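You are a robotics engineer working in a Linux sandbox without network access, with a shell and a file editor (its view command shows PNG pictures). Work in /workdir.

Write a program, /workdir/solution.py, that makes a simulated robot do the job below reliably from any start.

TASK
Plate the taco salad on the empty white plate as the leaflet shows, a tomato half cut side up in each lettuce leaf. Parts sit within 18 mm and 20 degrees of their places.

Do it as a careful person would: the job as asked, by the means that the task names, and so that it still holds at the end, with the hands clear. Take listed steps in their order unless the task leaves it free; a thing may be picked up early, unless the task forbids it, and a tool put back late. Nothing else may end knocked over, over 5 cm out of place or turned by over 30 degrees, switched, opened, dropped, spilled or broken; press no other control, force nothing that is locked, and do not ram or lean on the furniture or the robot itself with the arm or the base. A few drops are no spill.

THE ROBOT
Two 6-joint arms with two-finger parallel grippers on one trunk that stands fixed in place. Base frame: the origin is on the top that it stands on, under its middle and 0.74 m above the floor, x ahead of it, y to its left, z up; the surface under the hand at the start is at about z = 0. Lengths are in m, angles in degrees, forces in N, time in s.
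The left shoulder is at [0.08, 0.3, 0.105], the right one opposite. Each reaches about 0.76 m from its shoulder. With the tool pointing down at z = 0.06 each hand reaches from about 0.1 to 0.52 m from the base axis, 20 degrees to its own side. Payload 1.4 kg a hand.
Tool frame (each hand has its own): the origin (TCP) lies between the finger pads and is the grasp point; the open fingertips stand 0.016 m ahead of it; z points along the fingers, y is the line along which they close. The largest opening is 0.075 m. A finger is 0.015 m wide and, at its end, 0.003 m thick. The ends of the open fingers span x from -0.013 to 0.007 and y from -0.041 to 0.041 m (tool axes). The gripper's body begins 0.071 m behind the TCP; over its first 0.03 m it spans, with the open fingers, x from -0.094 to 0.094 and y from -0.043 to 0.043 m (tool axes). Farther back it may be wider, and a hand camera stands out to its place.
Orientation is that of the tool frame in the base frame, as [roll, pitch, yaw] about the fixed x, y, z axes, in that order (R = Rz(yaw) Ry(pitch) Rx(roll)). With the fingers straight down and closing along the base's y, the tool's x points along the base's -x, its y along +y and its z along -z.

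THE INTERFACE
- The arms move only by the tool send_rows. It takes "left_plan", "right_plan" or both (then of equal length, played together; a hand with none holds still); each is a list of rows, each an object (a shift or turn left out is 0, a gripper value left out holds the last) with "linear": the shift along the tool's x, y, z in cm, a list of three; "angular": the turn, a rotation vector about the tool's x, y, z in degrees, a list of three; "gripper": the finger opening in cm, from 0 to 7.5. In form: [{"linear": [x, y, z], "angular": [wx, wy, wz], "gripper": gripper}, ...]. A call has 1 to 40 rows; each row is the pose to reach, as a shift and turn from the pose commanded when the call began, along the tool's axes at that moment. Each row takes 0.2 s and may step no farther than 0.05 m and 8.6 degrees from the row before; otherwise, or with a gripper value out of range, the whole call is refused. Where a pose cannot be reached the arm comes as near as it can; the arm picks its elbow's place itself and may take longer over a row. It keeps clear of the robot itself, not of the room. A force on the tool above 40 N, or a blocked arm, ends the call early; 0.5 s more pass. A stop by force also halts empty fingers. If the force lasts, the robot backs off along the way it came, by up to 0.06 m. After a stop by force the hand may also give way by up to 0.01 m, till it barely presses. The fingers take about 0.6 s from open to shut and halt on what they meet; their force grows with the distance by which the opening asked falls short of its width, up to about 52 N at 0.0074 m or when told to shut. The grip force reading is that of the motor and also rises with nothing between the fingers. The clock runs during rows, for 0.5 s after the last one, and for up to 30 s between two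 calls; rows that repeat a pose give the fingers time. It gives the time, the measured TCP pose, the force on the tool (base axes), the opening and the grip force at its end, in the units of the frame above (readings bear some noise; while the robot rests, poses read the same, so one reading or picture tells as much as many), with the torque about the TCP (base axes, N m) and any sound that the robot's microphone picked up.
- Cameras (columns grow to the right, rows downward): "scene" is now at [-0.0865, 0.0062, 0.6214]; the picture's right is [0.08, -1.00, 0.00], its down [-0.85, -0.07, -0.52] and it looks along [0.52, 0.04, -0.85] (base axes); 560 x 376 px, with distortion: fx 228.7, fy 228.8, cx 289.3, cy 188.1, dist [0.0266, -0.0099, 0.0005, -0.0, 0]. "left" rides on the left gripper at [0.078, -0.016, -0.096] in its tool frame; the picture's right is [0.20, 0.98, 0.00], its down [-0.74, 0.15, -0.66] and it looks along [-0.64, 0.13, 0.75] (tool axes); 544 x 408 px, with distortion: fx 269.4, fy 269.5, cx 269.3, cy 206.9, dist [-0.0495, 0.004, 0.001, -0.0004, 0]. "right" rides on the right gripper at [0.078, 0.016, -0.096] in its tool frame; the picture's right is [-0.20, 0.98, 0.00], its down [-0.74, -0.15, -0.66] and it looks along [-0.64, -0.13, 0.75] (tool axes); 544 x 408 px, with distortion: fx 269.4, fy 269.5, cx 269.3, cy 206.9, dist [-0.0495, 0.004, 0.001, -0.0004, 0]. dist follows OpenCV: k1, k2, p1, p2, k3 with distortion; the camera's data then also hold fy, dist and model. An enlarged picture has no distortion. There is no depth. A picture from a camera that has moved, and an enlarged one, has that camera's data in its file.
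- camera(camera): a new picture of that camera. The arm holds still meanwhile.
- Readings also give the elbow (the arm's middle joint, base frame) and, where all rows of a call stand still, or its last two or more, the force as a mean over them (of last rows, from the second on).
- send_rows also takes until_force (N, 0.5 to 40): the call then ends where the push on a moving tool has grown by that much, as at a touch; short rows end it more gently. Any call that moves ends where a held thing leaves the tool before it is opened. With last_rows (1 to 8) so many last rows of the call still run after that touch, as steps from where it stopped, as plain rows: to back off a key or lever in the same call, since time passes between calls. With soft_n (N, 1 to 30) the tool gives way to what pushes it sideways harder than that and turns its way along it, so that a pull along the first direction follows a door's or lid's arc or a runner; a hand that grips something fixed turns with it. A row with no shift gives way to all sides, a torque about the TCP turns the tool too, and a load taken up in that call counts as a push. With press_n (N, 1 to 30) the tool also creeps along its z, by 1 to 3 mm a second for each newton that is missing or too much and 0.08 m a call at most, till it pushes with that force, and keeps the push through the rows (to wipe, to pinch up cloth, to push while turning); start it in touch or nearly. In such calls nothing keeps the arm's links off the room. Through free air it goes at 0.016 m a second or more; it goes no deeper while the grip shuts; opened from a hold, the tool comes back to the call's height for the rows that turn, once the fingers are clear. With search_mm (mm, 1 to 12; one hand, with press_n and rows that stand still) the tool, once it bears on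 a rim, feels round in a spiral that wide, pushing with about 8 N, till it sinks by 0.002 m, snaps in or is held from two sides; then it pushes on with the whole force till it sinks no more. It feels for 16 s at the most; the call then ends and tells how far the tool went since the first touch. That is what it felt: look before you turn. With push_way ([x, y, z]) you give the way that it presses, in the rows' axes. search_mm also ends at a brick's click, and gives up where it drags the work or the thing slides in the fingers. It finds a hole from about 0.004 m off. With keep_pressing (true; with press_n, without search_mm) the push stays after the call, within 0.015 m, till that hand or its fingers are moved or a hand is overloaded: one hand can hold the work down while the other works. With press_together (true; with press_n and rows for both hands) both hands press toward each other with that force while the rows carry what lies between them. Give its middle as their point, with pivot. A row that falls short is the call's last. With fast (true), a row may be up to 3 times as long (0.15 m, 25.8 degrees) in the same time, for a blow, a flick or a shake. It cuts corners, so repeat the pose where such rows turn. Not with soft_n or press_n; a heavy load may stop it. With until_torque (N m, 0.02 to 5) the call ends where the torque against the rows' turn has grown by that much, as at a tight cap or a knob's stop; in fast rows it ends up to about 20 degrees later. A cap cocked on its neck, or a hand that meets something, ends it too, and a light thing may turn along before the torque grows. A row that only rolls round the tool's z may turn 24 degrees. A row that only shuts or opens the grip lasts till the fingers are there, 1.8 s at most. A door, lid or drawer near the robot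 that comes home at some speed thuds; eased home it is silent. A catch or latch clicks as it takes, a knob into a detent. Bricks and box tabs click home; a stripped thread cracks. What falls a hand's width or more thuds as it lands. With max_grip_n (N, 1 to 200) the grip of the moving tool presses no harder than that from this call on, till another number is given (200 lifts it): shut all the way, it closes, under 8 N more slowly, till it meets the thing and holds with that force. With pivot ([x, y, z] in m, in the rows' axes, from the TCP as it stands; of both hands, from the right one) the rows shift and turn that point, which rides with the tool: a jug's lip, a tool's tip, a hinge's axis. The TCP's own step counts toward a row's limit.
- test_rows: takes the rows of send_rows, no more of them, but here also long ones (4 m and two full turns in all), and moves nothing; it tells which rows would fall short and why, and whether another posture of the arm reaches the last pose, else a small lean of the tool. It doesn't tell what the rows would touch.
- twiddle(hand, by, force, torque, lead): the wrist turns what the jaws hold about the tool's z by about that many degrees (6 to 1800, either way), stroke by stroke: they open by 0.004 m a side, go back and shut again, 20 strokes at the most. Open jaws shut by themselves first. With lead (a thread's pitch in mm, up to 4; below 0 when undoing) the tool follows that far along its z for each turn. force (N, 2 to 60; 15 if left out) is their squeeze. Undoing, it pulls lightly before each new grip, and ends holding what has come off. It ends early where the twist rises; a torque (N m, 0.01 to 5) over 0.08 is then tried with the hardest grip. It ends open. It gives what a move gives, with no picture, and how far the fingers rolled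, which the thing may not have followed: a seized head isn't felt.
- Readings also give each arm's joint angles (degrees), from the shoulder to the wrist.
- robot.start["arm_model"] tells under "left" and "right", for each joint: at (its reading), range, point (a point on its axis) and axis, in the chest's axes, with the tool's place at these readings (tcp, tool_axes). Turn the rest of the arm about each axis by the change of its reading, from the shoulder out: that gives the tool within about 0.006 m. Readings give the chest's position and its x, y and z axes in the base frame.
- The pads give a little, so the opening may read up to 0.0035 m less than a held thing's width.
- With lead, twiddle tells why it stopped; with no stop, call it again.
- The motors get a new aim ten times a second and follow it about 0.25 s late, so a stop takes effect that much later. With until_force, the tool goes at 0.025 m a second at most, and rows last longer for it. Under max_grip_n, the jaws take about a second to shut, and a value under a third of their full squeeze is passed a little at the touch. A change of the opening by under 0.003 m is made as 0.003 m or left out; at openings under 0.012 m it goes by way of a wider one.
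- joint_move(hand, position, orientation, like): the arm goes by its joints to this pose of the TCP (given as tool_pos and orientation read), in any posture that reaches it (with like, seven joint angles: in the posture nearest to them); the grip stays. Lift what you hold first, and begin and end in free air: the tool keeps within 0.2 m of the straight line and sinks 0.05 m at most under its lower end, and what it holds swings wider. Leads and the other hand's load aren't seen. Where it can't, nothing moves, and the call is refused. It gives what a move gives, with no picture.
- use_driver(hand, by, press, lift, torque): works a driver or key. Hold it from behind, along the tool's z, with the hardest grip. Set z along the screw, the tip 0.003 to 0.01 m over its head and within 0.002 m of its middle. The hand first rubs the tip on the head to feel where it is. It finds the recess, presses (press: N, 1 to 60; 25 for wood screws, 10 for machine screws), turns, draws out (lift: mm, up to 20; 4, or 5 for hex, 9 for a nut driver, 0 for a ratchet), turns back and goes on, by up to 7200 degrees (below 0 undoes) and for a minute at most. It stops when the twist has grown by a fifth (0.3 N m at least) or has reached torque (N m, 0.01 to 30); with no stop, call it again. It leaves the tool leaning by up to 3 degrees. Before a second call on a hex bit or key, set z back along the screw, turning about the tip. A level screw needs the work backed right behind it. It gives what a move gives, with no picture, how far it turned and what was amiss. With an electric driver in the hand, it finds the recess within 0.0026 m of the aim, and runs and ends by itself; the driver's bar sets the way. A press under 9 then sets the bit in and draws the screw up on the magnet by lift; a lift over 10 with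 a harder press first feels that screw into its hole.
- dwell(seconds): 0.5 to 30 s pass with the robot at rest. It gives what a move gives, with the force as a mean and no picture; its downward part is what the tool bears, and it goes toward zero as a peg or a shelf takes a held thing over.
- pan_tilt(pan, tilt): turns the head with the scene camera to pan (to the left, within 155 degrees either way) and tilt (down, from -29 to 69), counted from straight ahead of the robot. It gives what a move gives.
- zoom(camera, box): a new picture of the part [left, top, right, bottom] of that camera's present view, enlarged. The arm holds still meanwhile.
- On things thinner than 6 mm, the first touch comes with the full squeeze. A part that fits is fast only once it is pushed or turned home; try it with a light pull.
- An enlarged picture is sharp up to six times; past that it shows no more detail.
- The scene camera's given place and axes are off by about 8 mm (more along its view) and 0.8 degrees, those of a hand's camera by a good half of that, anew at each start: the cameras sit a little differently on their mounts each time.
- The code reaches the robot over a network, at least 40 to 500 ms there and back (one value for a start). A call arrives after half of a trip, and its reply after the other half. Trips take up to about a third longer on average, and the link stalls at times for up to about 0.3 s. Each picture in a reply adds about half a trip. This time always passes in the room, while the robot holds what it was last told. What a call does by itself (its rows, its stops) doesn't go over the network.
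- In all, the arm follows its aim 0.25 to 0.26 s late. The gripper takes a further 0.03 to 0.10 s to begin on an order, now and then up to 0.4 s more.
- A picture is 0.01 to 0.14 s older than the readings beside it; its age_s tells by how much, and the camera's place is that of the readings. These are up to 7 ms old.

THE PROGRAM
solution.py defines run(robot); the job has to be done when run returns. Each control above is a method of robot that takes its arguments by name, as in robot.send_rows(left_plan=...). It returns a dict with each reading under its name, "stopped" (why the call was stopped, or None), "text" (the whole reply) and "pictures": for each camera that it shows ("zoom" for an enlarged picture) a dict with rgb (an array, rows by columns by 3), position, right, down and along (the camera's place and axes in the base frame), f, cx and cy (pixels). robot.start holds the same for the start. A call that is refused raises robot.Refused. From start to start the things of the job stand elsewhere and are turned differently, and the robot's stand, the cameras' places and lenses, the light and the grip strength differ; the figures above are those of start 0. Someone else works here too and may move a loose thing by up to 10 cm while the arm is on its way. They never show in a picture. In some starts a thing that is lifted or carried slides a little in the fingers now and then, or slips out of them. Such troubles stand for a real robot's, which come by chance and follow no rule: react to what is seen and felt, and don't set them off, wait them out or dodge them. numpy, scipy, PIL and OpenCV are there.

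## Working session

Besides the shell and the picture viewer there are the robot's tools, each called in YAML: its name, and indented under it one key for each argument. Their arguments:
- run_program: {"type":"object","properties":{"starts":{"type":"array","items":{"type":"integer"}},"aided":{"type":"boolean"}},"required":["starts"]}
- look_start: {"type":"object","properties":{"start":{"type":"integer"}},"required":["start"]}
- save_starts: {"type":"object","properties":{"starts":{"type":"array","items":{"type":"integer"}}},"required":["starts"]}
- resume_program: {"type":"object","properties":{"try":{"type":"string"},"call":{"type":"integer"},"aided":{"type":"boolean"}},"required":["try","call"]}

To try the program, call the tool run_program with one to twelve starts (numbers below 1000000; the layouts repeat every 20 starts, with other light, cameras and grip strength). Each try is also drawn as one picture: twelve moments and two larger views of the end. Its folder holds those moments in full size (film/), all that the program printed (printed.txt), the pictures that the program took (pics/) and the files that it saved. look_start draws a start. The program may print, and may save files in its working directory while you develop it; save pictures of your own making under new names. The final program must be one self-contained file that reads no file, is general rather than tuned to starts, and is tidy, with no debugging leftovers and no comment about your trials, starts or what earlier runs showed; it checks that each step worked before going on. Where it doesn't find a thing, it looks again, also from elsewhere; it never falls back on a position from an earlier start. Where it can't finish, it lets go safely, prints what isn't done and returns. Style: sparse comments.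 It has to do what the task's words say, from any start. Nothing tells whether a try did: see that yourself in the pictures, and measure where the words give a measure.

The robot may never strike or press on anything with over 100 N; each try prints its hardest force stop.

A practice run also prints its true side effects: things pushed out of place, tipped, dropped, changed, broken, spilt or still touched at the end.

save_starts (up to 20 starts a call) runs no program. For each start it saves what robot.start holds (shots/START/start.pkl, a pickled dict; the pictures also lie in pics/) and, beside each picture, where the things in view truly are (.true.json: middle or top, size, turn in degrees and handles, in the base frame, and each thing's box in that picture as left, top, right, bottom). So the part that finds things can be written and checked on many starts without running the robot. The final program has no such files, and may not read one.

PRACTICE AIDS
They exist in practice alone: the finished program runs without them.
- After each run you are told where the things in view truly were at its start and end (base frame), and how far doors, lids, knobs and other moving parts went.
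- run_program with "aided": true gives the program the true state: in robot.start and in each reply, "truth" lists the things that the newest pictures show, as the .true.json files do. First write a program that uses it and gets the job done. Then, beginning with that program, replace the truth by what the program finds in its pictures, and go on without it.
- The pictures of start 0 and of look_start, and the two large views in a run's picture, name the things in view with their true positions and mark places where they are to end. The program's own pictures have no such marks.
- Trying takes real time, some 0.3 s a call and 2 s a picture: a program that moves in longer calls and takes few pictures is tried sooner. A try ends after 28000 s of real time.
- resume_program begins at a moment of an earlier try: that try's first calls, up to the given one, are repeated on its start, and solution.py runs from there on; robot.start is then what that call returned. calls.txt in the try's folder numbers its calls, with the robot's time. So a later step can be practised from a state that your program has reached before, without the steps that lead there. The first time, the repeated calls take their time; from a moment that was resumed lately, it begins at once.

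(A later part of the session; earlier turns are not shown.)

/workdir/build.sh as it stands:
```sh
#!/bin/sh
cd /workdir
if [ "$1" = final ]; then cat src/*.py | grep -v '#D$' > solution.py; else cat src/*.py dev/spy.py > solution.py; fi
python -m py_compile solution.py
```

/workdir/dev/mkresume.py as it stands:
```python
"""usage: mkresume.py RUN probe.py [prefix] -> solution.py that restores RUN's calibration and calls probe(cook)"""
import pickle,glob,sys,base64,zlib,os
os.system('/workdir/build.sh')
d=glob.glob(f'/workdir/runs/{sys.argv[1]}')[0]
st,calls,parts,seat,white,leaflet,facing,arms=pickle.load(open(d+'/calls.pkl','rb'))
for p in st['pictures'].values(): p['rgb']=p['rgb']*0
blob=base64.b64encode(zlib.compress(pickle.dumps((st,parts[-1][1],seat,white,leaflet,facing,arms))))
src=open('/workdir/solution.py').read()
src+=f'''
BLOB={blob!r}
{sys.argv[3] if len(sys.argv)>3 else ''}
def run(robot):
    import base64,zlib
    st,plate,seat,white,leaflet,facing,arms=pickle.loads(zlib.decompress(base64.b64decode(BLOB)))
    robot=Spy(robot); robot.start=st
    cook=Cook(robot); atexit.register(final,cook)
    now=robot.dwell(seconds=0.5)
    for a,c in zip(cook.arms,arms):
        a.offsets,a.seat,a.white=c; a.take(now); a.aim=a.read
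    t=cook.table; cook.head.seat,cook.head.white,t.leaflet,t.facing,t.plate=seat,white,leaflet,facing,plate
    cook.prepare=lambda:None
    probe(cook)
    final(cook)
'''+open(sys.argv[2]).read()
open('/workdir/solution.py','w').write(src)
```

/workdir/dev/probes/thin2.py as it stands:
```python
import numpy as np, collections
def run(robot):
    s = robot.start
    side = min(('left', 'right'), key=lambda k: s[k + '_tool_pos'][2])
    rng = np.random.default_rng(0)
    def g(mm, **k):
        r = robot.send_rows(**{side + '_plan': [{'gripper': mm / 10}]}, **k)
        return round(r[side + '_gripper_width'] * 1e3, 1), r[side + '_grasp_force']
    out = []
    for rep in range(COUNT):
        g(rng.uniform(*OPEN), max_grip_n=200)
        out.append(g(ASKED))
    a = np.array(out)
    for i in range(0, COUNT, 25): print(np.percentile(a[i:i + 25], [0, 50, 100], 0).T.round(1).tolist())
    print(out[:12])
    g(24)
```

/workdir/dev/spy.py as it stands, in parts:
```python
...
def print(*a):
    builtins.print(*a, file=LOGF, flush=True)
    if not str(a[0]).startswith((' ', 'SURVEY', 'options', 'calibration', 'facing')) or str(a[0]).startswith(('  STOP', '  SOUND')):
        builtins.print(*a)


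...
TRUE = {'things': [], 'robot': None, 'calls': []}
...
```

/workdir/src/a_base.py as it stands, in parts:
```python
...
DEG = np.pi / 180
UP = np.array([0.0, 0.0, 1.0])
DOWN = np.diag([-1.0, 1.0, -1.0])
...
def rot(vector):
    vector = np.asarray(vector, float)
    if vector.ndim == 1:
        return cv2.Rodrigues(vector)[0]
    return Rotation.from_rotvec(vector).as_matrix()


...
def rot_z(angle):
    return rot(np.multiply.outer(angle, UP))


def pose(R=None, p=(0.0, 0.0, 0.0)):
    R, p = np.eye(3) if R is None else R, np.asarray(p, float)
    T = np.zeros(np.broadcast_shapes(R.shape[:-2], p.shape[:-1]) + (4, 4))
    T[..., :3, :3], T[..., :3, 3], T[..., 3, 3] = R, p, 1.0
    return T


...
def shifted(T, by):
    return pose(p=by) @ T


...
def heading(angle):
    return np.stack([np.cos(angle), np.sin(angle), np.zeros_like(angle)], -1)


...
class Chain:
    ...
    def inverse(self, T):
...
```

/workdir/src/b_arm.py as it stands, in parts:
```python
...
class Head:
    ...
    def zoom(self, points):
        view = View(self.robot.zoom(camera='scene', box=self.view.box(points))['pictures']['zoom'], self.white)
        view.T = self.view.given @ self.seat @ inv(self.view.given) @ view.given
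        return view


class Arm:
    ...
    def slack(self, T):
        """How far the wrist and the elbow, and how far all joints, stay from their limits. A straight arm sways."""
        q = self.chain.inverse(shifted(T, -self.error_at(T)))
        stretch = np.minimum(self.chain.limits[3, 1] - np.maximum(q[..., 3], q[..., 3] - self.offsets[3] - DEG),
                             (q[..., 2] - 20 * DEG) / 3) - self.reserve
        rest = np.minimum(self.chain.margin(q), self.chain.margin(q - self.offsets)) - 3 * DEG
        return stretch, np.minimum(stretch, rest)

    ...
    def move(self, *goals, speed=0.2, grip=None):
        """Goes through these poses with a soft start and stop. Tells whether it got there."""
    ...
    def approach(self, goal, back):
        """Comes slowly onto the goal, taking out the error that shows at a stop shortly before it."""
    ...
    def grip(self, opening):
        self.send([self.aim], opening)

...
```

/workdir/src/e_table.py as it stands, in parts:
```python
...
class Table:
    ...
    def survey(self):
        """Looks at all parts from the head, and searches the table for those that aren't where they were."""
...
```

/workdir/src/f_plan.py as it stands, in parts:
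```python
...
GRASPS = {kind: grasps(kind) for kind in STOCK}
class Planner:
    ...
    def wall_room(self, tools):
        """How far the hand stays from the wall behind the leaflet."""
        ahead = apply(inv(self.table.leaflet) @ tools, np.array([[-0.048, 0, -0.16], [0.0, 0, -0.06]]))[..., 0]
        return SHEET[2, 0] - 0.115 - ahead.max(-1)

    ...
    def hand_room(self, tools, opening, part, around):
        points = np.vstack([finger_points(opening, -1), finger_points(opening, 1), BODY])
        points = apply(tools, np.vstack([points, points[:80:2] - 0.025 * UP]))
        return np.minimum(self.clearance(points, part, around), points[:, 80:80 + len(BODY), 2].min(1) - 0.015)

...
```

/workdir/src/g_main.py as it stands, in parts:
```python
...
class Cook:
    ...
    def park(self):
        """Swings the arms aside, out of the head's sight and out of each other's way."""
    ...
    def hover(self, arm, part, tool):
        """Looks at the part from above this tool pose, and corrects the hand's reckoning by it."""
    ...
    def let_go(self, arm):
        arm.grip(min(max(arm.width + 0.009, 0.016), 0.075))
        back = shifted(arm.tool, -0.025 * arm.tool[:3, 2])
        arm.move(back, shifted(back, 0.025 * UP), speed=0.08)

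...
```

```bash
cd /workdir; cut -c1-170 runs/059_start13/log.txt | head -50
```

```text
 REP 30 0.011 0.0068
  hover bowl True (0.70 0.99) shift [-2.8 -0.2  1.9] z 4.8 tilt 13 | err [-9.6 -2.   5.4] yaw 27 ttilt 11 z 0.033
  hover bowl True (0.38 1.00) shift [ 6.  -2.8 -2. ] z 2.8 tilt 13 | err [-0.8 -4.6  3.4] yaw -3 ttilt 11 z 0.033
  hover bowl True (0.44 0.99) shift [ 1.6  3.3 -0.6] z 2.2 tilt 13 | err [-5.2  1.6  2.8] yaw -3 ttilt 11 z 0.033
  miss [1.6 2.5 2. ] [ 0.3 -2.7  1.5] then [-0.6 -0.8  0. ]
  shut True 0.007 1.8 tilt 18 opening 29 elbow 91
  in hand 0.46 [-1.6  0.1 -1. ] [ 1.7 -3.7 -0.1] 0.0078 | err [-1.5  0.1 -2.2] yaw -4 ttilt 3 z 0.08
  rim [52, 54] 79 [0.7 0.6 3.2]
  set down 1.8 tilt 29 lean 0 off [0. 0. 0.] elbow 153
  rim [88, 88] 87 [ 0.9  1.2 -0.1]
  put (0.29 1.00) [3.9 3.  1.4] yaw 0 tilt 0 | err [1.4 3.  1.4] yaw -3 ttilt 0 z 0.033
 REP 30 0.011 0.0068
  hover bowl True (0.33 1.00) shift [ 0.3 -1.6  0. ] z 6.4 tilt 0 | err [2.4 0.5 0.4] yaw -3 ttilt 0 z 0.033
  STOP 70 stopped in row 1 (left hand): the held thing left the tool; the commanded pose is now the measured one
  SHORT []
  shut True 0.0074 0.4 tilt 30 opening 29 elbow 137
  in hand 0.57 [-9.1 -9.  -6.3] [-19.1  11.9  -6. ] 0.0067 | err [120.4 224.9  52.9] yaw 35 ttilt 0 z 0.033
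  rim [0, 0] 0 [0. 0. 0.]
  set down 3.4 tilt 38 lean 13 off [0. 0. 0.] elbow 128
  in hand 0.39 [0.7 1.3 0.7] [-4.7 -2.   1.8] 0.0067 | err [108.8 218.7  40.7] yaw 36 ttilt 0 z 0.033
  rim [0, 0] 0 [0. 0. 0.]
  set down 3.7 tilt 42 lean 13 off [0. 0. 0.] elbow 129
  rim [0, 0] 0 [0. 0. 0.]
  put (0.58 1.00) [8.4 7.  6.1] yaw 32 tilt 23 | err [118.6 226.2   9.7] yaw 67 ttilt 0 z 0.033
 REP 30 0.011 0.0068
  hover bowl False (1.78 0.85) shift [0. 0. 0.] z 5.4 tilt 23 | err [118.6 226.2   9.7] yaw 67 ttilt 0 z 0.033
trouble the bowl is not where it was
 REP 30 0.011 0.0068
  hover bowl False (1.74 1.00) shift [0. 0. 0.] z 5.4 tilt 23 | err [118.6 226.2   9.7] yaw 67 ttilt 0 z 0.033
trouble the bowl is not where it was
 REP 25 0.011 0.0068
  hover bowl None (1.08 0.79) shift [0. 0. 0.] z 5.4 tilt 23 | err [118.6 226.2   9.7] yaw 67 ttilt 0 z 0.033
trouble the bowl is not where it was
 REP 25 0.011 0.0068
  hover bowl False (1.54 0.64) shift [0. 0. 0.] z 5.4 tilt 23 | err [118.6 226.2   9.7] yaw 67 ttilt 0 z 0.033
trouble the bowl is not where it was
 REP 30 0.011 0.008
  hover bowl False (1.63 0.97) shift [0. 0. 0.] z 5.4 tilt 23 | err [118.6 226.2   9.7] yaw 67 ttilt 0 z 0.033
trouble the bowl is not where it was
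 REP 30 0.011 0.008
  hover bowl False (1.90 0.78) shift [0. 0. 0.] z 5.4 tilt 23 | err [118.6 226.2   9.7] yaw 67 ttilt 0 z 0.033
trouble the bowl is not where it was
FINAL tries {} cpu 36
SCORE bow83/17 lea256/-1 lea329/-69 lea161/67 tom335 tom413 tom245 sou259 sal167 lim442/-115 lim277/115
```

View /workdir/runs/059_start13/film.png

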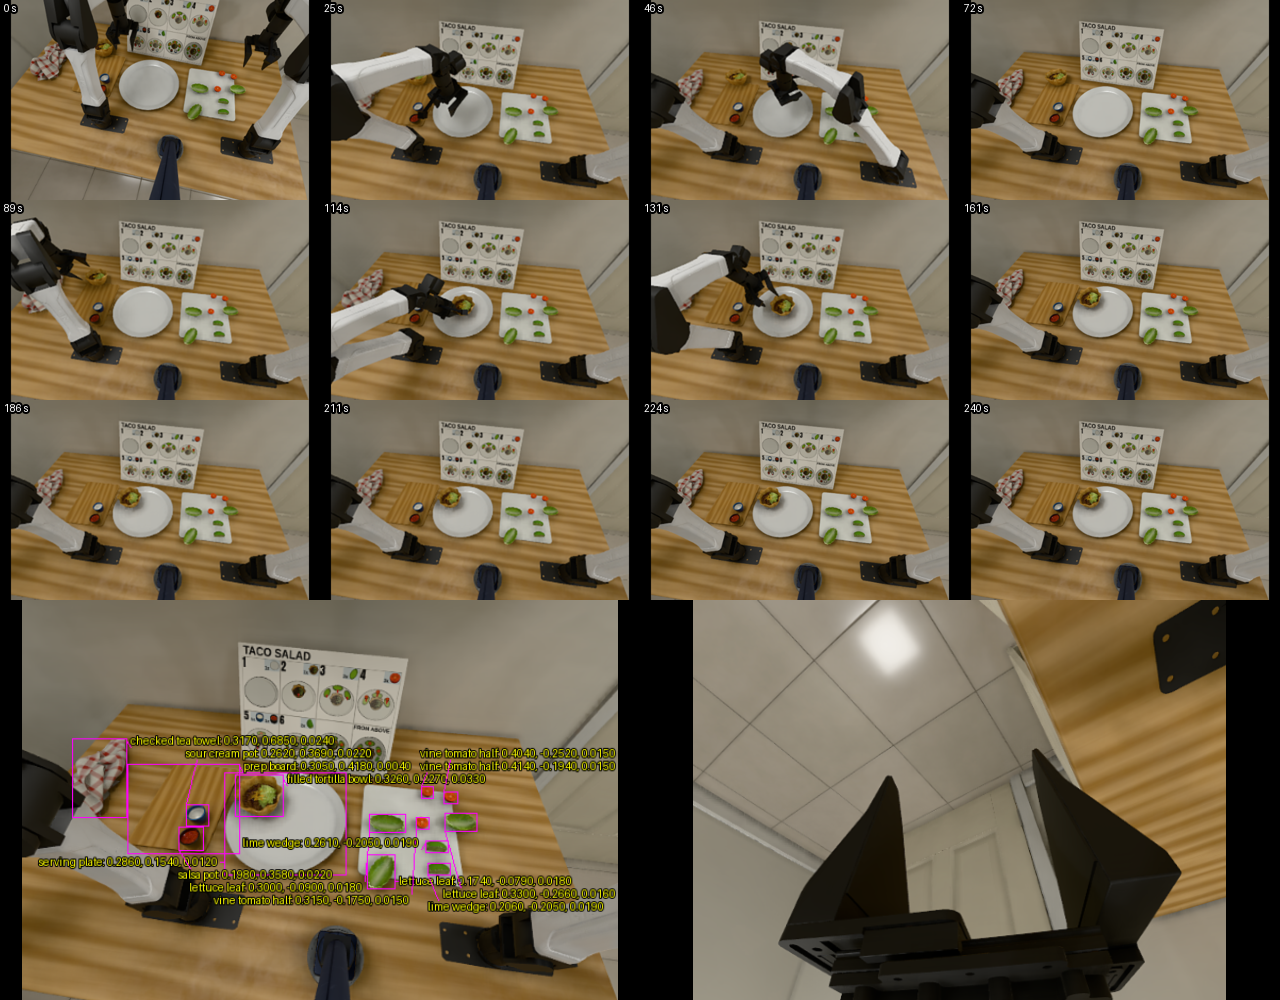

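```bash
cd /workdir/dev; cat t_calls.py; python t_calls.py 059_start13 18 30 | cut -c1-200;  python t_calls.py 059_start13 60 78 | cut -c1-200; sed -n 110,240p ../src/c_vision.py
```

```text
from rep import *
r=Run(sys.argv[1]); lo,hi=map(int,sys.argv[2:4]); t0=0
for i,(n,k,rep) in enumerate(r.calls):
    if n=='send_rows':
        for a in r.arms:
            if a.side+'_plan' in k:
                rows=k[a.side+'_plan']; P=a.aim@pose(rot(np.radians(rows[-1]['angular'])),np.array(rows[-1]['linear'])/100)
                a.take(rep); a.aim=a.read if rep['stopped'] else P
                if lo<=i+1<=hi: print(i+1,a.side[0],len(rows),f"{rep['time']-t0:.1f}s",'tool',a.tool[:3,3]*1e3,'off',(a.read-a.aim)[:3,3]*1e3,'g',round(rows[-1].get('gripper',-1)*10),f'{a.width*1e3:.1f}/{a.squeeze}','F',rep[a.side+'_contact_force'],'STOP' if rep['stopped'] else '')
        t0=rep['time']
20 l 7 3.3s tool [391.1 436.9 130.2] off [-361.1  405.    44.8] g -10 75.1/0.0 F [0.8, 1.2, -0.2] 
23 l 8 3.5s tool [399.3 459.4 129.5] off [-367.8  408.    47.2] g -10 75.1/0.1 F [0.1, 0.0, 0.4] 
26 l 4 2.8s tool [391.  469.9 106.4] off [-370.8  405.9   46.7] g 29 28.5/0.1 F [-0.8, 0.0, 0.3] 
27 l 3 1.2s tool [395.7 468.6  87.2] off [-369.2  409.9   46.4] g -10 28.5/0.1 F [-0.3, -1.1, 0.1] 
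29 l 5 2.6s tool [399.6 459.7  67.8] off [-366.1  408.1   48. ] g -10 28.5/0.1 F [1.0, 0.2, 0.7] 
30 l 3 1.1s tool [398.7 461.6  66.3] off [-367.6  407.4   48.1] g -10 28.5/0.1 F [-1.0, -1.4, 1.0] 
62 l 17 7.5s tool [267.6 198.8 113.5] off [-286.6  348.1   40. ] g -10 75.1/0.1 F [1.3, -0.5, 0.5] 
65 l 4 2.7s tool [262.3 217.3  87.5] off [-293.8  348.    39.5] g 29 28.5/0.1 F [0.0, -0.3, 0.4] 
66 l 3 1.2s tool [267.6 208.1  70.5] off [-288.5  348.8   39.8] g -10 28.5/0.1 F [0.1, 1.5, 0.8] 
68 l 5 2.5s tool [269.9 197.   52. ] off [-283.8  348.    41. ] g -10 28.5/0.1 F [-0.5, 0.8, 1.8] 
69 l 1 1.0s tool [271.  195.7  52.9] off [-282.7  346.7   41.8] g 14 13.3/0.0 F [0.1, -0.4, 0.9] 
70 l 1 1.0s tool [270.6 197.2  49.9] off [0. 0. 0.] g 7 7.4/0.4 F [0.0, 0.6, 0.2] STOP
71 l 13 3.1s tool [400.3 457.1 106.7] off [ 1.  -1.7  1.9] g -10 6.7/0.0 F [-2.0, -1.7, -0.7] 
74 l 8 3.5s tool [385.2 450.1  76.7] off [-0.7 -0.4  0. ] g -10 6.7/0.0 F [1.0, 0.0, 1.0] 
77 l 3 2.5s tool [386.1 452.   79.4] off [-0.5  0.7  2.7] g -10 6.7/0.0 F [-0.1, 0.1, 1.6] 
78 l 4 1.3s tool [386.2 451.9  51.5] off [-0.4  0.6  1.2] g -10 6.7/0.0 F [1.0, -0.6, -0.2] 
    return {
        'green': green,
        'leafy': filled(green | grown(touching(ripe, grown(green, 0.003 * scale)), 0.0015 * scale)),
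        'skin': skin,
        'flesh': green & ~skin,
        'red': red,
        'ripe': ripe,
        'scarlet': red & (hue > 10.5) & (sat > 0.7),
        'core': shrunk(ripe, 0.001 * scale) & (pale > np.median(pale[red] if red.any() else 1) + 0.1),
        'blue': (hue > 190) & (hue < 250) & (sat > 0.25) & (value > 0.08),
        'dark': (balanced[..., 1] < 0.18) | ripe,
        'black': ~red & (value < 0.3),
        'meat': blurred(balanced[..., 1], 0.001 * scale) < 0.25,
        'white': (sat < 0.24) & (value > 0.3),
        'wood': (hue > 26) & (hue < 50) & (sat > 0.4),
    }


def search(cost, T, spread, rounds=18, count=160):
    """The cheapest pose near T, by drawing poses ever closer round the best ones."""
    mean, cover, spread = np.zeros(6), np.eye(6), np.array(spread)
    for _ in range(rounds):
        drawn = RANDOM.multivariate_normal(mean, cover, count, method='cholesky')
        best = drawn[np.argsort(cost(nudged(T, drawn * spread)))[:count // 8]]
        cover = 0.35 * cover + 0.65 * (best - mean).T @ (best - mean) / len(best) + 1e-8 * np.eye(6)
        mean = best.mean(0)
    return nudged(T, mean * spread)


class Matcher:
    """Tells how badly poses of a part fit a view: 0 is a perfect fit, 1 is none."""

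    def __init__(self, view, near):
        self.view, self.lenient, self.tried = view, False, set()
        self.scale = view.focal[0] / max((near - view.T[:3, 3]) @ view.T[:3, 2], 0.05)
        self.masks = colours(view, self.scale)
        red, green, blue = cv2.split(np.log(blurred(view.rgb, 0.0004 * self.scale) + 4))
        self.whole = {'tan': red - blue, 'light': red + green}
        self.hide([])

    def hide(self, parts):
        """Leaves out what these parts cover."""
        self.hidden, self.fields = self.view.blocked.copy(), {}
        for part in parts:
            self.hidden |= grown(self.view.cover(part.points), 0.001 * self.scale)

    def field(self, name):
        """The distance into a mask in metres; not a number where the view is blocked."""
        if name not in self.whole:
            mask = self.masks[name]
            signed = np.where(mask, depth_inside(mask) - 0.5, 0.5 - depth_inside(~mask)) / self.scale
            self.whole[name] = np.clip(signed, -1, 1)
        if name not in self.fields:
            self.fields[name] = np.where(self.hidden, np.nan, self.whole[name]).astype(np.float32)
        return self.fields[name]

    def at(self, name, T, points):
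        return sample(self.field(name), self.view.project(apply(T, points)))

    def eye(self, T):
        return (inv(T) @ self.view.T[:, 3])[:, :3]

    def mean(self, costs, weights=1.0):
        seen = np.isfinite(costs) * weights
        unseen = 0.3 + (0 if self.lenient else (weights - seen).sum(1))
        return ((np.nan_to_num(costs) * seen).sum(1) + 0.25 * unseen) / (seen.sum(1) + unseen)

    def in_sight(self, kind, T):
        """The share of the part that this view would show."""
        return np.isfinite(self.at('light', T, SHAPES[kind])).mean(-1)

    def verdict(self, kind, T):
        """The misfit of what can be seen, in units of the most that a true match has."""
        self.lenient = True
        misfit = self.misfit(kind, T[None])[0]
        self.lenient = False
        return misfit / LIMITS[kind]

    def misfit(self, kind, T):
        if kind == 'bowl':
            return self.bowl_misfit(T)
        off, weights = self.lip_offsets(kind, T) if kind in LIPS else self.outline_offsets(kind, T)
        total = self.mean(np.tanh(np.hypot(off, 0.0003) / 0.003) - 0.1, weights)
        for name, (points, normals) in MARKS[kind]:
            rays = self.eye(T)[:, None] - points
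            facing = np.clip(3 * (rays * normals).sum(2) / np.linalg.norm(rays, axis=2) - 0.3, 0, 1)
            total += 0.25 * self.mean(0.5 - 0.5 * np.tanh(self.at(name, T, points) / 0.0007 + 0.5), facing)
        return total

    def outline_offsets(self, kind, T):
        pixels = self.view.project(apply(T, SHAPES[kind])).astype(np.float32)
        corners = np.take_along_axis(pixels, (pixels @ WAYS.T).argmax(1)[..., None], 1)
        sides = np.roll(corners, 1, 1) - corners
        lengths = np.tile(np.linalg.norm(sides, axis=2), 3) + 1e-6
        outline = np.hstack([corners + share * sides for share in (0.1, 0.5, 0.9)])
        return sample(self.field(OUTLINES[kind]), outline), lengths / lengths.mean(1, keepdims=True)

    def lip_offsets(self, kind, T):
        """A pot's lip shows its outer edge on the far side and its inner edge on the near side."""
        outer, inner = (self.at(name, T, points) for name, points in zip(LIPS[kind], POT_LIPS))
        towards = self.eye(T)[:, :2] / np.linalg.norm(self.eye(T)[:, :2], axis=1, keepdims=True)
        return np.where(towards @ POT_LIPS[0][:, :2].T > 0.007, inner, outer), 1.0

    def bowl_misfit(self, T):
        eye = self.eye(T)[:, None]

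        def open_to_view(points):
            crossing = points + (eye - points) * (0.0265 - points[:, 2:]) / (eye[..., 2:] - points[:, 2:])
            return np.clip((0.052 - np.linalg.norm(crossing[..., :2], axis=2)) / 0.004, 0, 1)

        filling = np.vstack([ring(radius, 0.003, count=24) for radius in (0.024, 0.034, 0.041)])
        lettuce = filling[:48][filling[:48, 0] > 0.004] + 0.009 * UP
        meat = filling[filling[:, 0] < -0.008] + 0.002 * UP
        inside = lambda name, points: 0.5 + 0.5 * np.tanh(self.at(name, T, points) / 0.002)
        total = 0.3 * self.mean(np.abs(open_to_view(lettuce) - inside('green', lettuce)))
        total += 0.3 * self.mean(np.abs(open_to_view(meat) - inside('meat', meat)))
        total += 0.3 * self.mean(np.maximum(inside('meat', RIM), inside('green', RIM)))
        if self.lenient:
            total += 0.4 * np.maximum(self.mean(1 - inside('meat', meat), open_to_view(meat)) - 0.4, 0)
        pixels = self.view.project(apply(T, RIM))
        along = np.roll(pixels, -1, 1) - np.roll(pixels, 1, 1)
        across = along[..., ::-1] * [-1, 1] * self.scale / (np.linalg.norm(along, axis=2, keepdims=True) + 1e-9)
        beside = lambda name, by: sample(self.field(name), pixels + across * by)
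        step = sum(beside('tan', -by) - beside('tan', by) for by in (0.0015, 0.004))
        ridge = 2 * beside('light', 0) - beside('light', 0.0025) - beside('light', -0.0025)
        rays = eye - RIM
        skyline = np.clip(2.5 - (rays[..., :2] * RIM[:, :2]).sum(2) / (0.011 * rays[..., 2]), 0, 1)
        total += 0.3 * self.mean(0.5 - 0.5 * np.tanh(step / 0.6), skyline)
        return total + 0.3 * self.mean(0.5 - 0.5 * np.tanh(ridge / 0.6))
```

```bash
cd /workdir/dev; python t_views.py 059_start13 hover,hand,put
```

```text
(no output)
```

View /tmp/a.png

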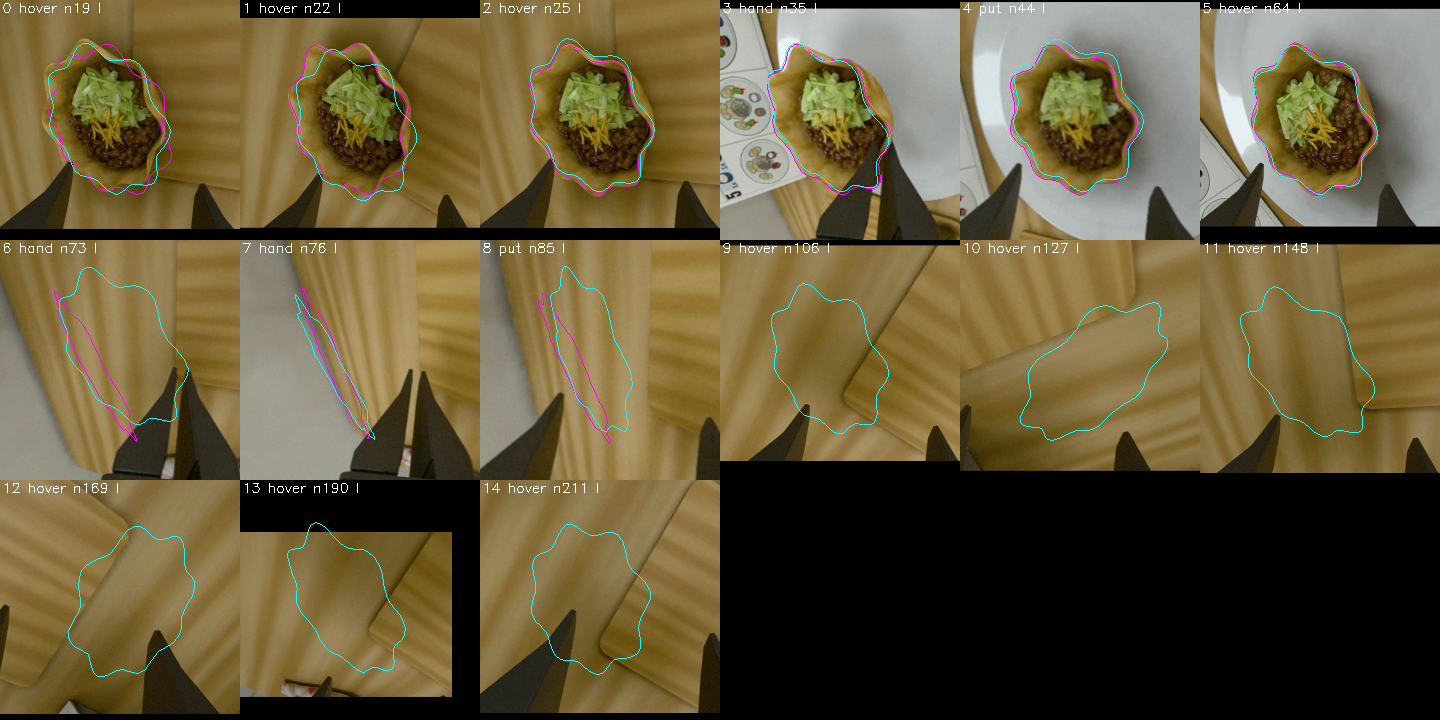

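```bash
cd /workdir; for r in 053 054 055 056 057; do echo == $r; head -3 runs/${r}_start12/solution.py | cut -c1-100 | head -1; cut -c1-420 runs/${r}_start12/printed.txt | head -9; done; awk 'NR>55 && NR<110 {printf "%.1f ", $2-p} {p=$2}' runs/056_start12/calls.txt; echo;  awk 'NR>55 && NR<160 {printf "%.1f ", $2-p} {p=$2}' runs/057_start12/calls.txt
```

```text
== 053
COUNT=100
0 8.9:8.3/0.0 5.9:6.5/0.0 4.1:5.0/0.1 2.6:4.5/12.7
1 8.5:9.2/0.0 6.8:7.5/0.0 5.1:5.0/1.4 2.6:2.7/45.8
2 9.9:9.2/0.3 6.8:7.0/0.1 4.6:4.7/3.6 2.3:2.0/49.9
3 9.6:10.0/0.0 7.6:8.0/0.1 5.6:5.3/0.1 2.9:3.2/6.5 2.0:1.8/54.6
4 9.9:9.5/0.0 7.1:8.0/0.0 5.6:5.7/0.0 3.3:3.2/0.1 2.0:3.2/0.5
5 8.5:8.5/0.2 6.1:5.5/0.0 3.1:3.0/3.6 2.0:1.8/54.3
6 8.6:7.7/0.6 5.3:4.5/1.1 2.1:2.5/0.8 2.0:1.5/54.1
force [ 0.   0.   0.1 14.4 54.6] Counter({5: 42, 4: 39, 6: 19})
== 054
COUNT=150; OPEN=(11,13); ASKED=4.4
[[4.0, 4.7, 5.5], [0.0, 0.2, 6.4]]
[[4.0, 4.5, 5.5], [0.0, 0.1, 3.5]]
[[4.0, 4.5, 5.5], [0.0, 0.1, 3.2]]
[[4.0, 4.5, 5.3], [0.0, 0.1, 1.5]]
[[4.0, 4.5, 5.5], [0.0, 0.1, 2.5]]
[[4.0, 4.5, 5.5], [0.0, 0.1, 2.1]]
[(4.7, 3.0), (4.7, 5.5), (4.5, 6.4), (5.3, 0.2), (4.7, 2.8), (4.7, 6.0), (5.5, 0.1), (4.5, 3.4), (5.3, 0.5), (4.5, 0.3), (5.3, 0.1), (4.5, 0.0)]
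== 055
def run(robot):
== 056
import numpy as np
66:0.0/0@1.5>0.0 64:0.0/0@1.5>0.0 62:0.0/0@1.6>0.0 60:0.0/0@1.0>0.0 58:0.0/0@1.6>0.0 56:0.0/0@1.5>0.0 54:0.0/0@1.5>0.0 52:0.0/0@1.6>0.0 50:0.0/0@1.5>0.0 48:0.0/0@1.1>0.0 46:0.0/0@1.6>0.0 44:0.0/0@1.0>0.0 42:0.0/0@1.6>0.0 40:0.0/0@1.5>0.0 38:0.0/0@1.5>0.0 36:0.0/0@1.5>0.0 34:0.0/0@1.0>0.0 32:0.0/0@1.2>0.0 30:0.0/0@1.1>0.0 28:0.3/0@1.5>0.3 26:0.0/0@1.6>0.0 24:0.5/0@1.5>0.5 22:0.5/0@1.5>0.5 20:0.0/0@1.5>0.0 18:0.0/0@1.6
== 057
COUNT=150; OPEN=(12.5,14); ASKED=6.3
[[5.5, 6.3, 7.3], [0.0, 0.1, 0.2]]
[[5.5, 6.3, 7.3], [0.0, 0.1, 0.1]]
[[5.5, 6.0, 7.3], [0.0, 0.1, 0.2]]
[[5.5, 6.5, 7.3], [0.0, 0.0, 0.2]]
[[5.5, 6.5, 7.3], [0.0, 0.1, 0.2]]
[[5.5, 6.5, 7.3], [0.0, 0.0, 0.2]]
[(6.3, 0.0), (6.5, 0.1), (7.3, 0.0), (6.5, 0.1), (7.0, 0.0), (6.0, 0.1), (6.3, 0.1), (6.3, 0.1), (6.7, 0.0), (5.5, 0.0), (6.7, 0.1), (5.5, 0.1)]
1.3 1.6 1.3 1.2 1.0 1.3 1.6 1.6 1.3 1.2 1.5 1.4 1.2 1.5 1.4 1.2 1.6 1.3 1.2 1.5 1.4 1.2 1.1 1.3 1.2 1.6 1.2 1.3 1.0 1.3 1.2 1.6 1.3 1.2 1.5 1.4 1.2 1.5 1.3 1.4 1.5 1.4 1.2 1.0 1.3 1.4 1.2 1.4 1.2 1.1 1.3 1.2 1.5 1.4 
1.2 1.2 1.3 1.2 1.5 1.2 1.2 1.0 1.2 1.3 1.2 1.0 1.2 1.0 1.2 1.2 1.3 1.2 1.3 1.0 1.2 1.2 1.3 1.2 1.2 1.6 1.3 1.1 1.2 1.1 1.0 1.2 1.1 1.3 1.0 1.3 1.2 1.0 1.2 1.4 1.0 1.0 1.2 1.2 1.3 1.1 1.0 1.2 1.3 1.4 1.2 1.2 1.3 1.2 1.0 1.2 1.3 1.3 1.0 1.2 1.3 1.0 1.0 1.1 1.0 1.4 1.2 1.3 1.2 1.2 1.2 1.3 1.2 1.6 1.1 1.5 1.2 1.3 1.2 1.2 1.2 1.3 1.2 1.0 1.2 1.4 1.3 1.2 1.0 1.2 1.3 1.2 1.0 1.3 1.0 1.0 1.2 1.3 1.2 1.2 1.3 1.2 1.3 1.2 
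```

```bash
cd /workdir; sed -n 100,110p runs/059_start13/calls.txt; (echo "COUNT=200; OPEN=(12.5,14); ASKED=5.2"; cat dev/probes/thin2.py) > solution.py
```

```text
100 131.9 s dwell
101 132.0 s zoom
102 133.6 s send_rows
103 134.8 s send_rows
104 135.8 s dwell
105 137.3 s send_rows
106 138.3 s send_rows
107 139.3 s send_rows
108 142.4 s send_rows
109 143.5 s dwell
110 143.5 s camera
```

resume_program:
  try: "059_start13"
  call: 106
  aided: true

```text
start 13: the program ran to its end; ended at 511 s after 401 calls; force stops 0; side effects: taco shell broken; picture: runs/060_start13/film.png
truly, at the start (base frame, m): serving plate middle [0.286, 0.154, 0.012], turned -92.0 degrees; filled tortilla bowl middle [0.443, 0.448, 0.033], turned -85.0 degrees; salsa pot middle [0.198, 0.358, 0.022], turned 83.0 degrees; sour cream pot middle [0.262, 0.369, 0.022], turned -84.0 degrees; lettuce leaf middle [0.174, -0.079, 0.018], turned 151.0 degrees; vine tomato half middle [0.414, -0.194, 0.015], turned 105.0 degrees; lettuce leaf middle [0.3, -0.09, 0.018], turned -91.0 degrees; vine tomato half middle [0.404, -0.252, 0.015], turned 6.0 degrees; lettuce leaf middle [0.33, -0.266, 0.016], turned 106.0 degrees; vine tomato half middle [0.315, -0.175, 0.015], turned -90.0 degrees; lime wedge middle [0.261, -0.205, 0.019], turned -90.0 degrees; lime wedge middle [0.206, -0.205, 0.019], turned -84.0 degrees; prep board middle [0.305, 0.418, 0.004], turned -90.0 degrees; prep board middle [0.3, -0.145, 0.004], turned -90.0 degrees; plating leaflet middle [0.565, 0.116, 0.133], turned -93.0 degrees; checked tea towel middle [0.317, 0.685, 0.024], its own corners [[0.354, 0.634, 0.001], [0.196, 0.702, 0.001], [0.243, 0.618, 0.001], [0.503, 0.749, 0.001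]], 17% lying open
truly, at the end (base frame, m): serving plate middle [0.286, 0.154, 0.012], turned -92.0 degrees; filled tortilla bowl middle [0.294, 0.153, 0.033], turned -85.0 degrees; salsa pot middle [0.198, 0.358, 0.022], turned 83.0 degrees; sour cream pot middle [0.262, 0.369, 0.022], turned -84.0 degrees; lettuce leaf middle [0.174, -0.079, 0.018], turned 151.0 degrees; vine tomato half middle [0.414, -0.194, 0.015], turned 105.0 degrees; lettuce leaf middle [0.3, -0.09, 0.018], turned -91.0 degrees; vine tomato half middle [0.404, -0.252, 0.015], turned 6.0 degrees; lettuce leaf middle [0.33, -0.266, 0.016], turned 106.0 degrees; vine tomato half middle [0.315, -0.175, 0.015], turned -90.0 degrees; lime wedge middle [0.261, -0.205, 0.019], turned -90.0 degrees; lime wedge middle [0.206, -0.205, 0.019], turned -84.0 degrees; prep board middle [0.305, 0.418, 0.004], turned -90.0 degrees; plating leaflet middle [0.565, 0.116, 0.133], turned -93.0 degrees; prep board middle [0.3, -0.145, 0.004], turned -90.0 degrees
[[4.1, 5.6, 5.9], [0.0, 0.4, 38.5]]
[[4.8, 5.6, 5.9], [0.0, 0.3, 3.3]]
[[4.8, 5.6, 6.3], [0.0, 0.3, 3.0]]
[[4.8, 5.2, 6.3], [0.0, 0.2, 3.5]]
[[4.8, 5.6, 5.9], [0.0, 0.1, 3.4]]
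[[4.8, 5.6, 5.9], [0.0, 0.2, 3.4]]
[[4.8, 5.6, 5.9], [0.0, 0.1, 2.8]]
[[4.8, 5.6, 5.9], [0.0, 0.2, 3.1]]
[(5.6, 3.4), (4.1, 38.5), (5.9, 0.8), (5.9, 0.0), (5.6, 0.0), (5.6, 0.7), (5.2, 1.7), (4.8, 2.2), (5.6, 0.4), (5.6, 0.1), (5.2, 1.0), (4.8, 1.6)]
```

```bash
cd /workdir; cat > dev/probes/wall.py <<'E'
def bowl_grasps(roll, pitch, depth, phase, radius):
    def grasp(spin, roll, pitch, point, depth):
        R = rot_z(spin * DEG) @ rot([roll * DEG, 0, 0]) @ rot([0, pitch * DEG, 0]) @ DOWN
        return pose(R, point + R @ [0.002, 0, depth - 0.016])
    return np.array([[grasp(valley + side * 90, side * roll, p, heading(valley * DEG) * radius + 0.016 * UP, depth)]
                     for valley in np.arange(phase, 360, 45) for side in (-1, 1) for p in {-pitch, pitch}])


def state(cook, arm):
    cook.robot.zoom(camera='scene', box=[200, 120, 360, 260])
    b = [t for t in TRUE['things'] if 'bowl' in t['name']][0]
    return f"{arm.width * 1e3:.1f}/{arm.squeeze} t{b['tilt']} y{b['yaw']:.0f} z{b['centre'][2] * 1e3:.0f}"


def probe(cook):
    t = cook.table
    arm = cook.arms[0]
    for cfg in CONFIGS:
        cook.park(); t.survey()
        bowl = [p for p in t.parts if p.kind == 'bowl'][0]
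        GRASPS['bowl'] = bowl_grasps(*cfg)
        tools = bowl.T @ GRASPS['bowl'][:, 0]
        q = arm.chain.inverse(tools)
        cost = np.abs(q[:, 2] - 80 * DEG) + 10 * (arm.slack(tools)[1] < 0.05) + 10 * (cook.planner.wall_room(tools) < 0.01) + 10 * (cook.planner.hand_room(tools, 0.02, bowl, bowl.T) < 0.005) + 0.3 * np.abs(q[:, 4] - 90 * DEG)
        k = cost.argmin()
        if cost[k] > 9:
            print('no way', cfg); continue
        try:
            cook.hover(arm, bowl, tools[k])
        except Trouble as e:
            print(e); continue
        tool = bowl.T @ GRASPS['bowl'][k, 0]
        arm.move(shifted(tool, -0.04 * tool[:3, 2]), grip=0.03, speed=0.1)
        arm.approach(tool, -0.02 * tool[:3, 2])
        out = [state(cook, arm)]
        for w in (0.0135, 0.0098, 0.0063):
            arm.grip(w); out.append(state(cook, arm))
        arm.move(shifted(tool, 0.03 * UP), speed=0.1); out.append('up ' + state(cook, arm))
        arm.move(shifted(tool, [0, 0.06, 0.03]), speed=0.15); arm.move(shifted(tool, 0.03 * UP), speed=0.15); out.append('shaken ' + state(cook, arm))
        arm.move(shifted(tool, 0.002 * UP), speed=0.05)
        print(cfg, 'pitch sign', np.round(GRASPS['bowl'][k, 0][2, 0], 1), ' | '.join(out))
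        cook.let_go(arm)
E
python dev/mkresume.py 046_start13 dev/probes/wall.py "CONFIGS=[(40,0,0.011,22.5,0.0475),(40,0,0.011,0,0.052),(30,0,0.011,22.5,0.0475),(14,45,0.014,22.5,0.0475),(24,45,0.014,0,0.051),(40,0,0.016,22.5,0.0475),(32,30,0.014,22.5,0.0475)]"; sed -n 80,88p runs/059_start13/calls.txt
```

```text
80 119.1 s dwell
81 119.1 s camera
82 123.4 s send_rows
83 123.4 s camera
84 123.6 s zoom
85 123.9 s zoom
86 124.2 s zoom
87 124.9 s zoom
88 125.3 s zoom
```

resume_program:
  try: "059_start13"
  call: 84
  aided: true

```text
start 13: the program ran to its end; ended at 354 s after 275 calls; force stops 0; side effects: taco shell broken; picture: runs/061_start13/film.png
truly, at the start (base frame, m): serving plate middle [0.286, 0.154, 0.012], turned -92.0 degrees; filled tortilla bowl middle [0.443, 0.448, 0.033], turned -85.0 degrees; salsa pot middle [0.198, 0.358, 0.022], turned 83.0 degrees; sour cream pot middle [0.262, 0.369, 0.022], turned -84.0 degrees; lettuce leaf middle [0.174, -0.079, 0.018], turned 151.0 degrees; vine tomato half middle [0.414, -0.194, 0.015], turned 105.0 degrees; lettuce leaf middle [0.3, -0.09, 0.018], turned -91.0 degrees; vine tomato half middle [0.404, -0.252, 0.015], turned 6.0 degrees; lettuce leaf middle [0.33, -0.266, 0.016], turned 106.0 degrees; vine tomato half middle [0.315, -0.175, 0.015], turned -90.0 degrees; lime wedge middle [0.261, -0.205, 0.019], turned -90.0 degrees; lime wedge middle [0.206, -0.205, 0.019], turned -84.0 degrees; prep board middle [0.305, 0.418, 0.004], turned -90.0 degrees; prep board middle [0.3, -0.145, 0.004], turned -90.0 degrees; plating leaflet middle [0.565, 0.116, 0.133], turned -93.0 degrees; checked tea towel middle [0.317, 0.685, 0.024], its own corners [[0.354,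 0.634, 0.001], [0.196, 0.702, 0.001], [0.243, 0.618, 0.001], [0.503, 0.749, 0.001]], 17% lying open
truly, at the end (base frame, m): serving plate middle [0.286, 0.154, 0.012], turned -92.0 degrees; filled tortilla bowl middle [0.3, 0.161, 0.033], turned -14.0 degrees; salsa pot middle [0.198, 0.358, 0.022], turned 83.0 degrees; sour cream pot middle [0.262, 0.369, 0.022], turned -84.0 degrees; lettuce leaf middle [0.174, -0.079, 0.018], turned 151.0 degrees; vine tomato half middle [0.414, -0.194, 0.015], turned 105.0 degrees; lettuce leaf middle [0.3, -0.09, 0.018], turned -91.0 degrees; vine tomato half middle [0.404, -0.252, 0.015], turned 6.0 degrees; lettuce leaf middle [0.33, -0.266, 0.016], turned 106.0 degrees; vine tomato half middle [0.315, -0.175, 0.015], turned -90.0 degrees; lime wedge middle [0.261, -0.205, 0.019], turned -90.0 degrees; lime wedge middle [0.206, -0.205, 0.019], turned -84.0 degrees; plating leaflet middle [0.565, 0.116, 0.133], turned -93.0 degrees; prep board middle [0.3, -0.145, 0.004], turned -90.0 degrees; prep board middle [0.305, 0.418, 0.004], turned -90.0 degrees
(40, 0, 0.011, 22.5, 0.0475) pitch sign 0.0 30.3/0.0 t0 y-86 z33 | 13.3/0.6 t0 y-83 z33 | 9.2/0.4 t10 y-80 z38 | 6.3/1.7 t17 y-84 z41 | up 6.7/4.2 t15 y-84 z63 | shaken 6.7/3.9 t14 y-84 z65
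(40, 0, 0.011, 0, 0.052) pitch sign 0.0 30.3/0.0 t0 y-83 z33 | 13.3/0.4 t0 y-65 z33 | 9.2/1.1 t4 y-53 z35 | 6.3/1.0 t15 y-55 z40 | up 6.7/3.8 t10 y-51 z61 | shaken 6.7/4.1 t10 y-52 z61
(30, 0, 0.011, 22.5, 0.0475) pitch sign 0.0 30.3/0.3 t0 y-51 z32 | 13.7/1.1 t0 y-46 z33 | 9.2/1.3 t1 y-47 z33 | 6.7/2.6 t7 y-49 z36 | up 7.0/4.0 t5 y-49 z53 | shaken 7.0/4.1 t4 y-49 z56
(14, 45, 0.014, 22.5, 0.0475) pitch sign -0.7 30.3/0.0 t0 y-50 z32 | 13.7/1.6 t6 y-56 z35 | 11.1/11.5 t7 y-61 z36 | 9.6/22.1 t5 y-61 z35 | up 7.4/10.5 t8 y-58 z39 | shaken 7.4/10.3 t10 y-57 z39
(24, 45, 0.014, 0, 0.051) pitch sign -0.6 30.3/0.1 t2 y-54 z33 | 13.3/0.1 t2 y-54 z33 | 10.4/0.1 t2 y-54 z33 | 6.7/0.1 t2 y-54 z33 | up 6.7/0.0 t2 y-54 z33 | shaken 6.7/0.1 t2 y-34 z33
(40, 0, 0.016, 22.5, 0.0475) pitch sign 0.0 30.3/0.7 t2 y-35 z33 | 13.7/2.1 t3 y-23 z34 | 11.8/15.1 t5 y-23 z34 | 8.5/17.6 t13 y-27 z37 | up 8.5/15.9 t13 y-27 z59 | shaken 8.5/16.2 t13 y-28 z58
(32, 30, 0.014, 22.5, 0.0475) pitch sign -0.4 30.3/0.3 t2 y-24 z32 | 13.7/1.2 t2 y-22 z32 | 9.6/2.6 t2 y-21 z32 | 7.4/8.5 t2 y-20 z33 | up 7.0/6.5 t3 y-15 z51 | shaken 6.7/5.8 t3 y-15 z54
FINAL tries {} cpu 24
SCORE bow16/76 lea256/-1 lea329/-69 lea161/67 tom335 tom413 tom245 sou259 sal167 lim442/-115 lim277/115
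```

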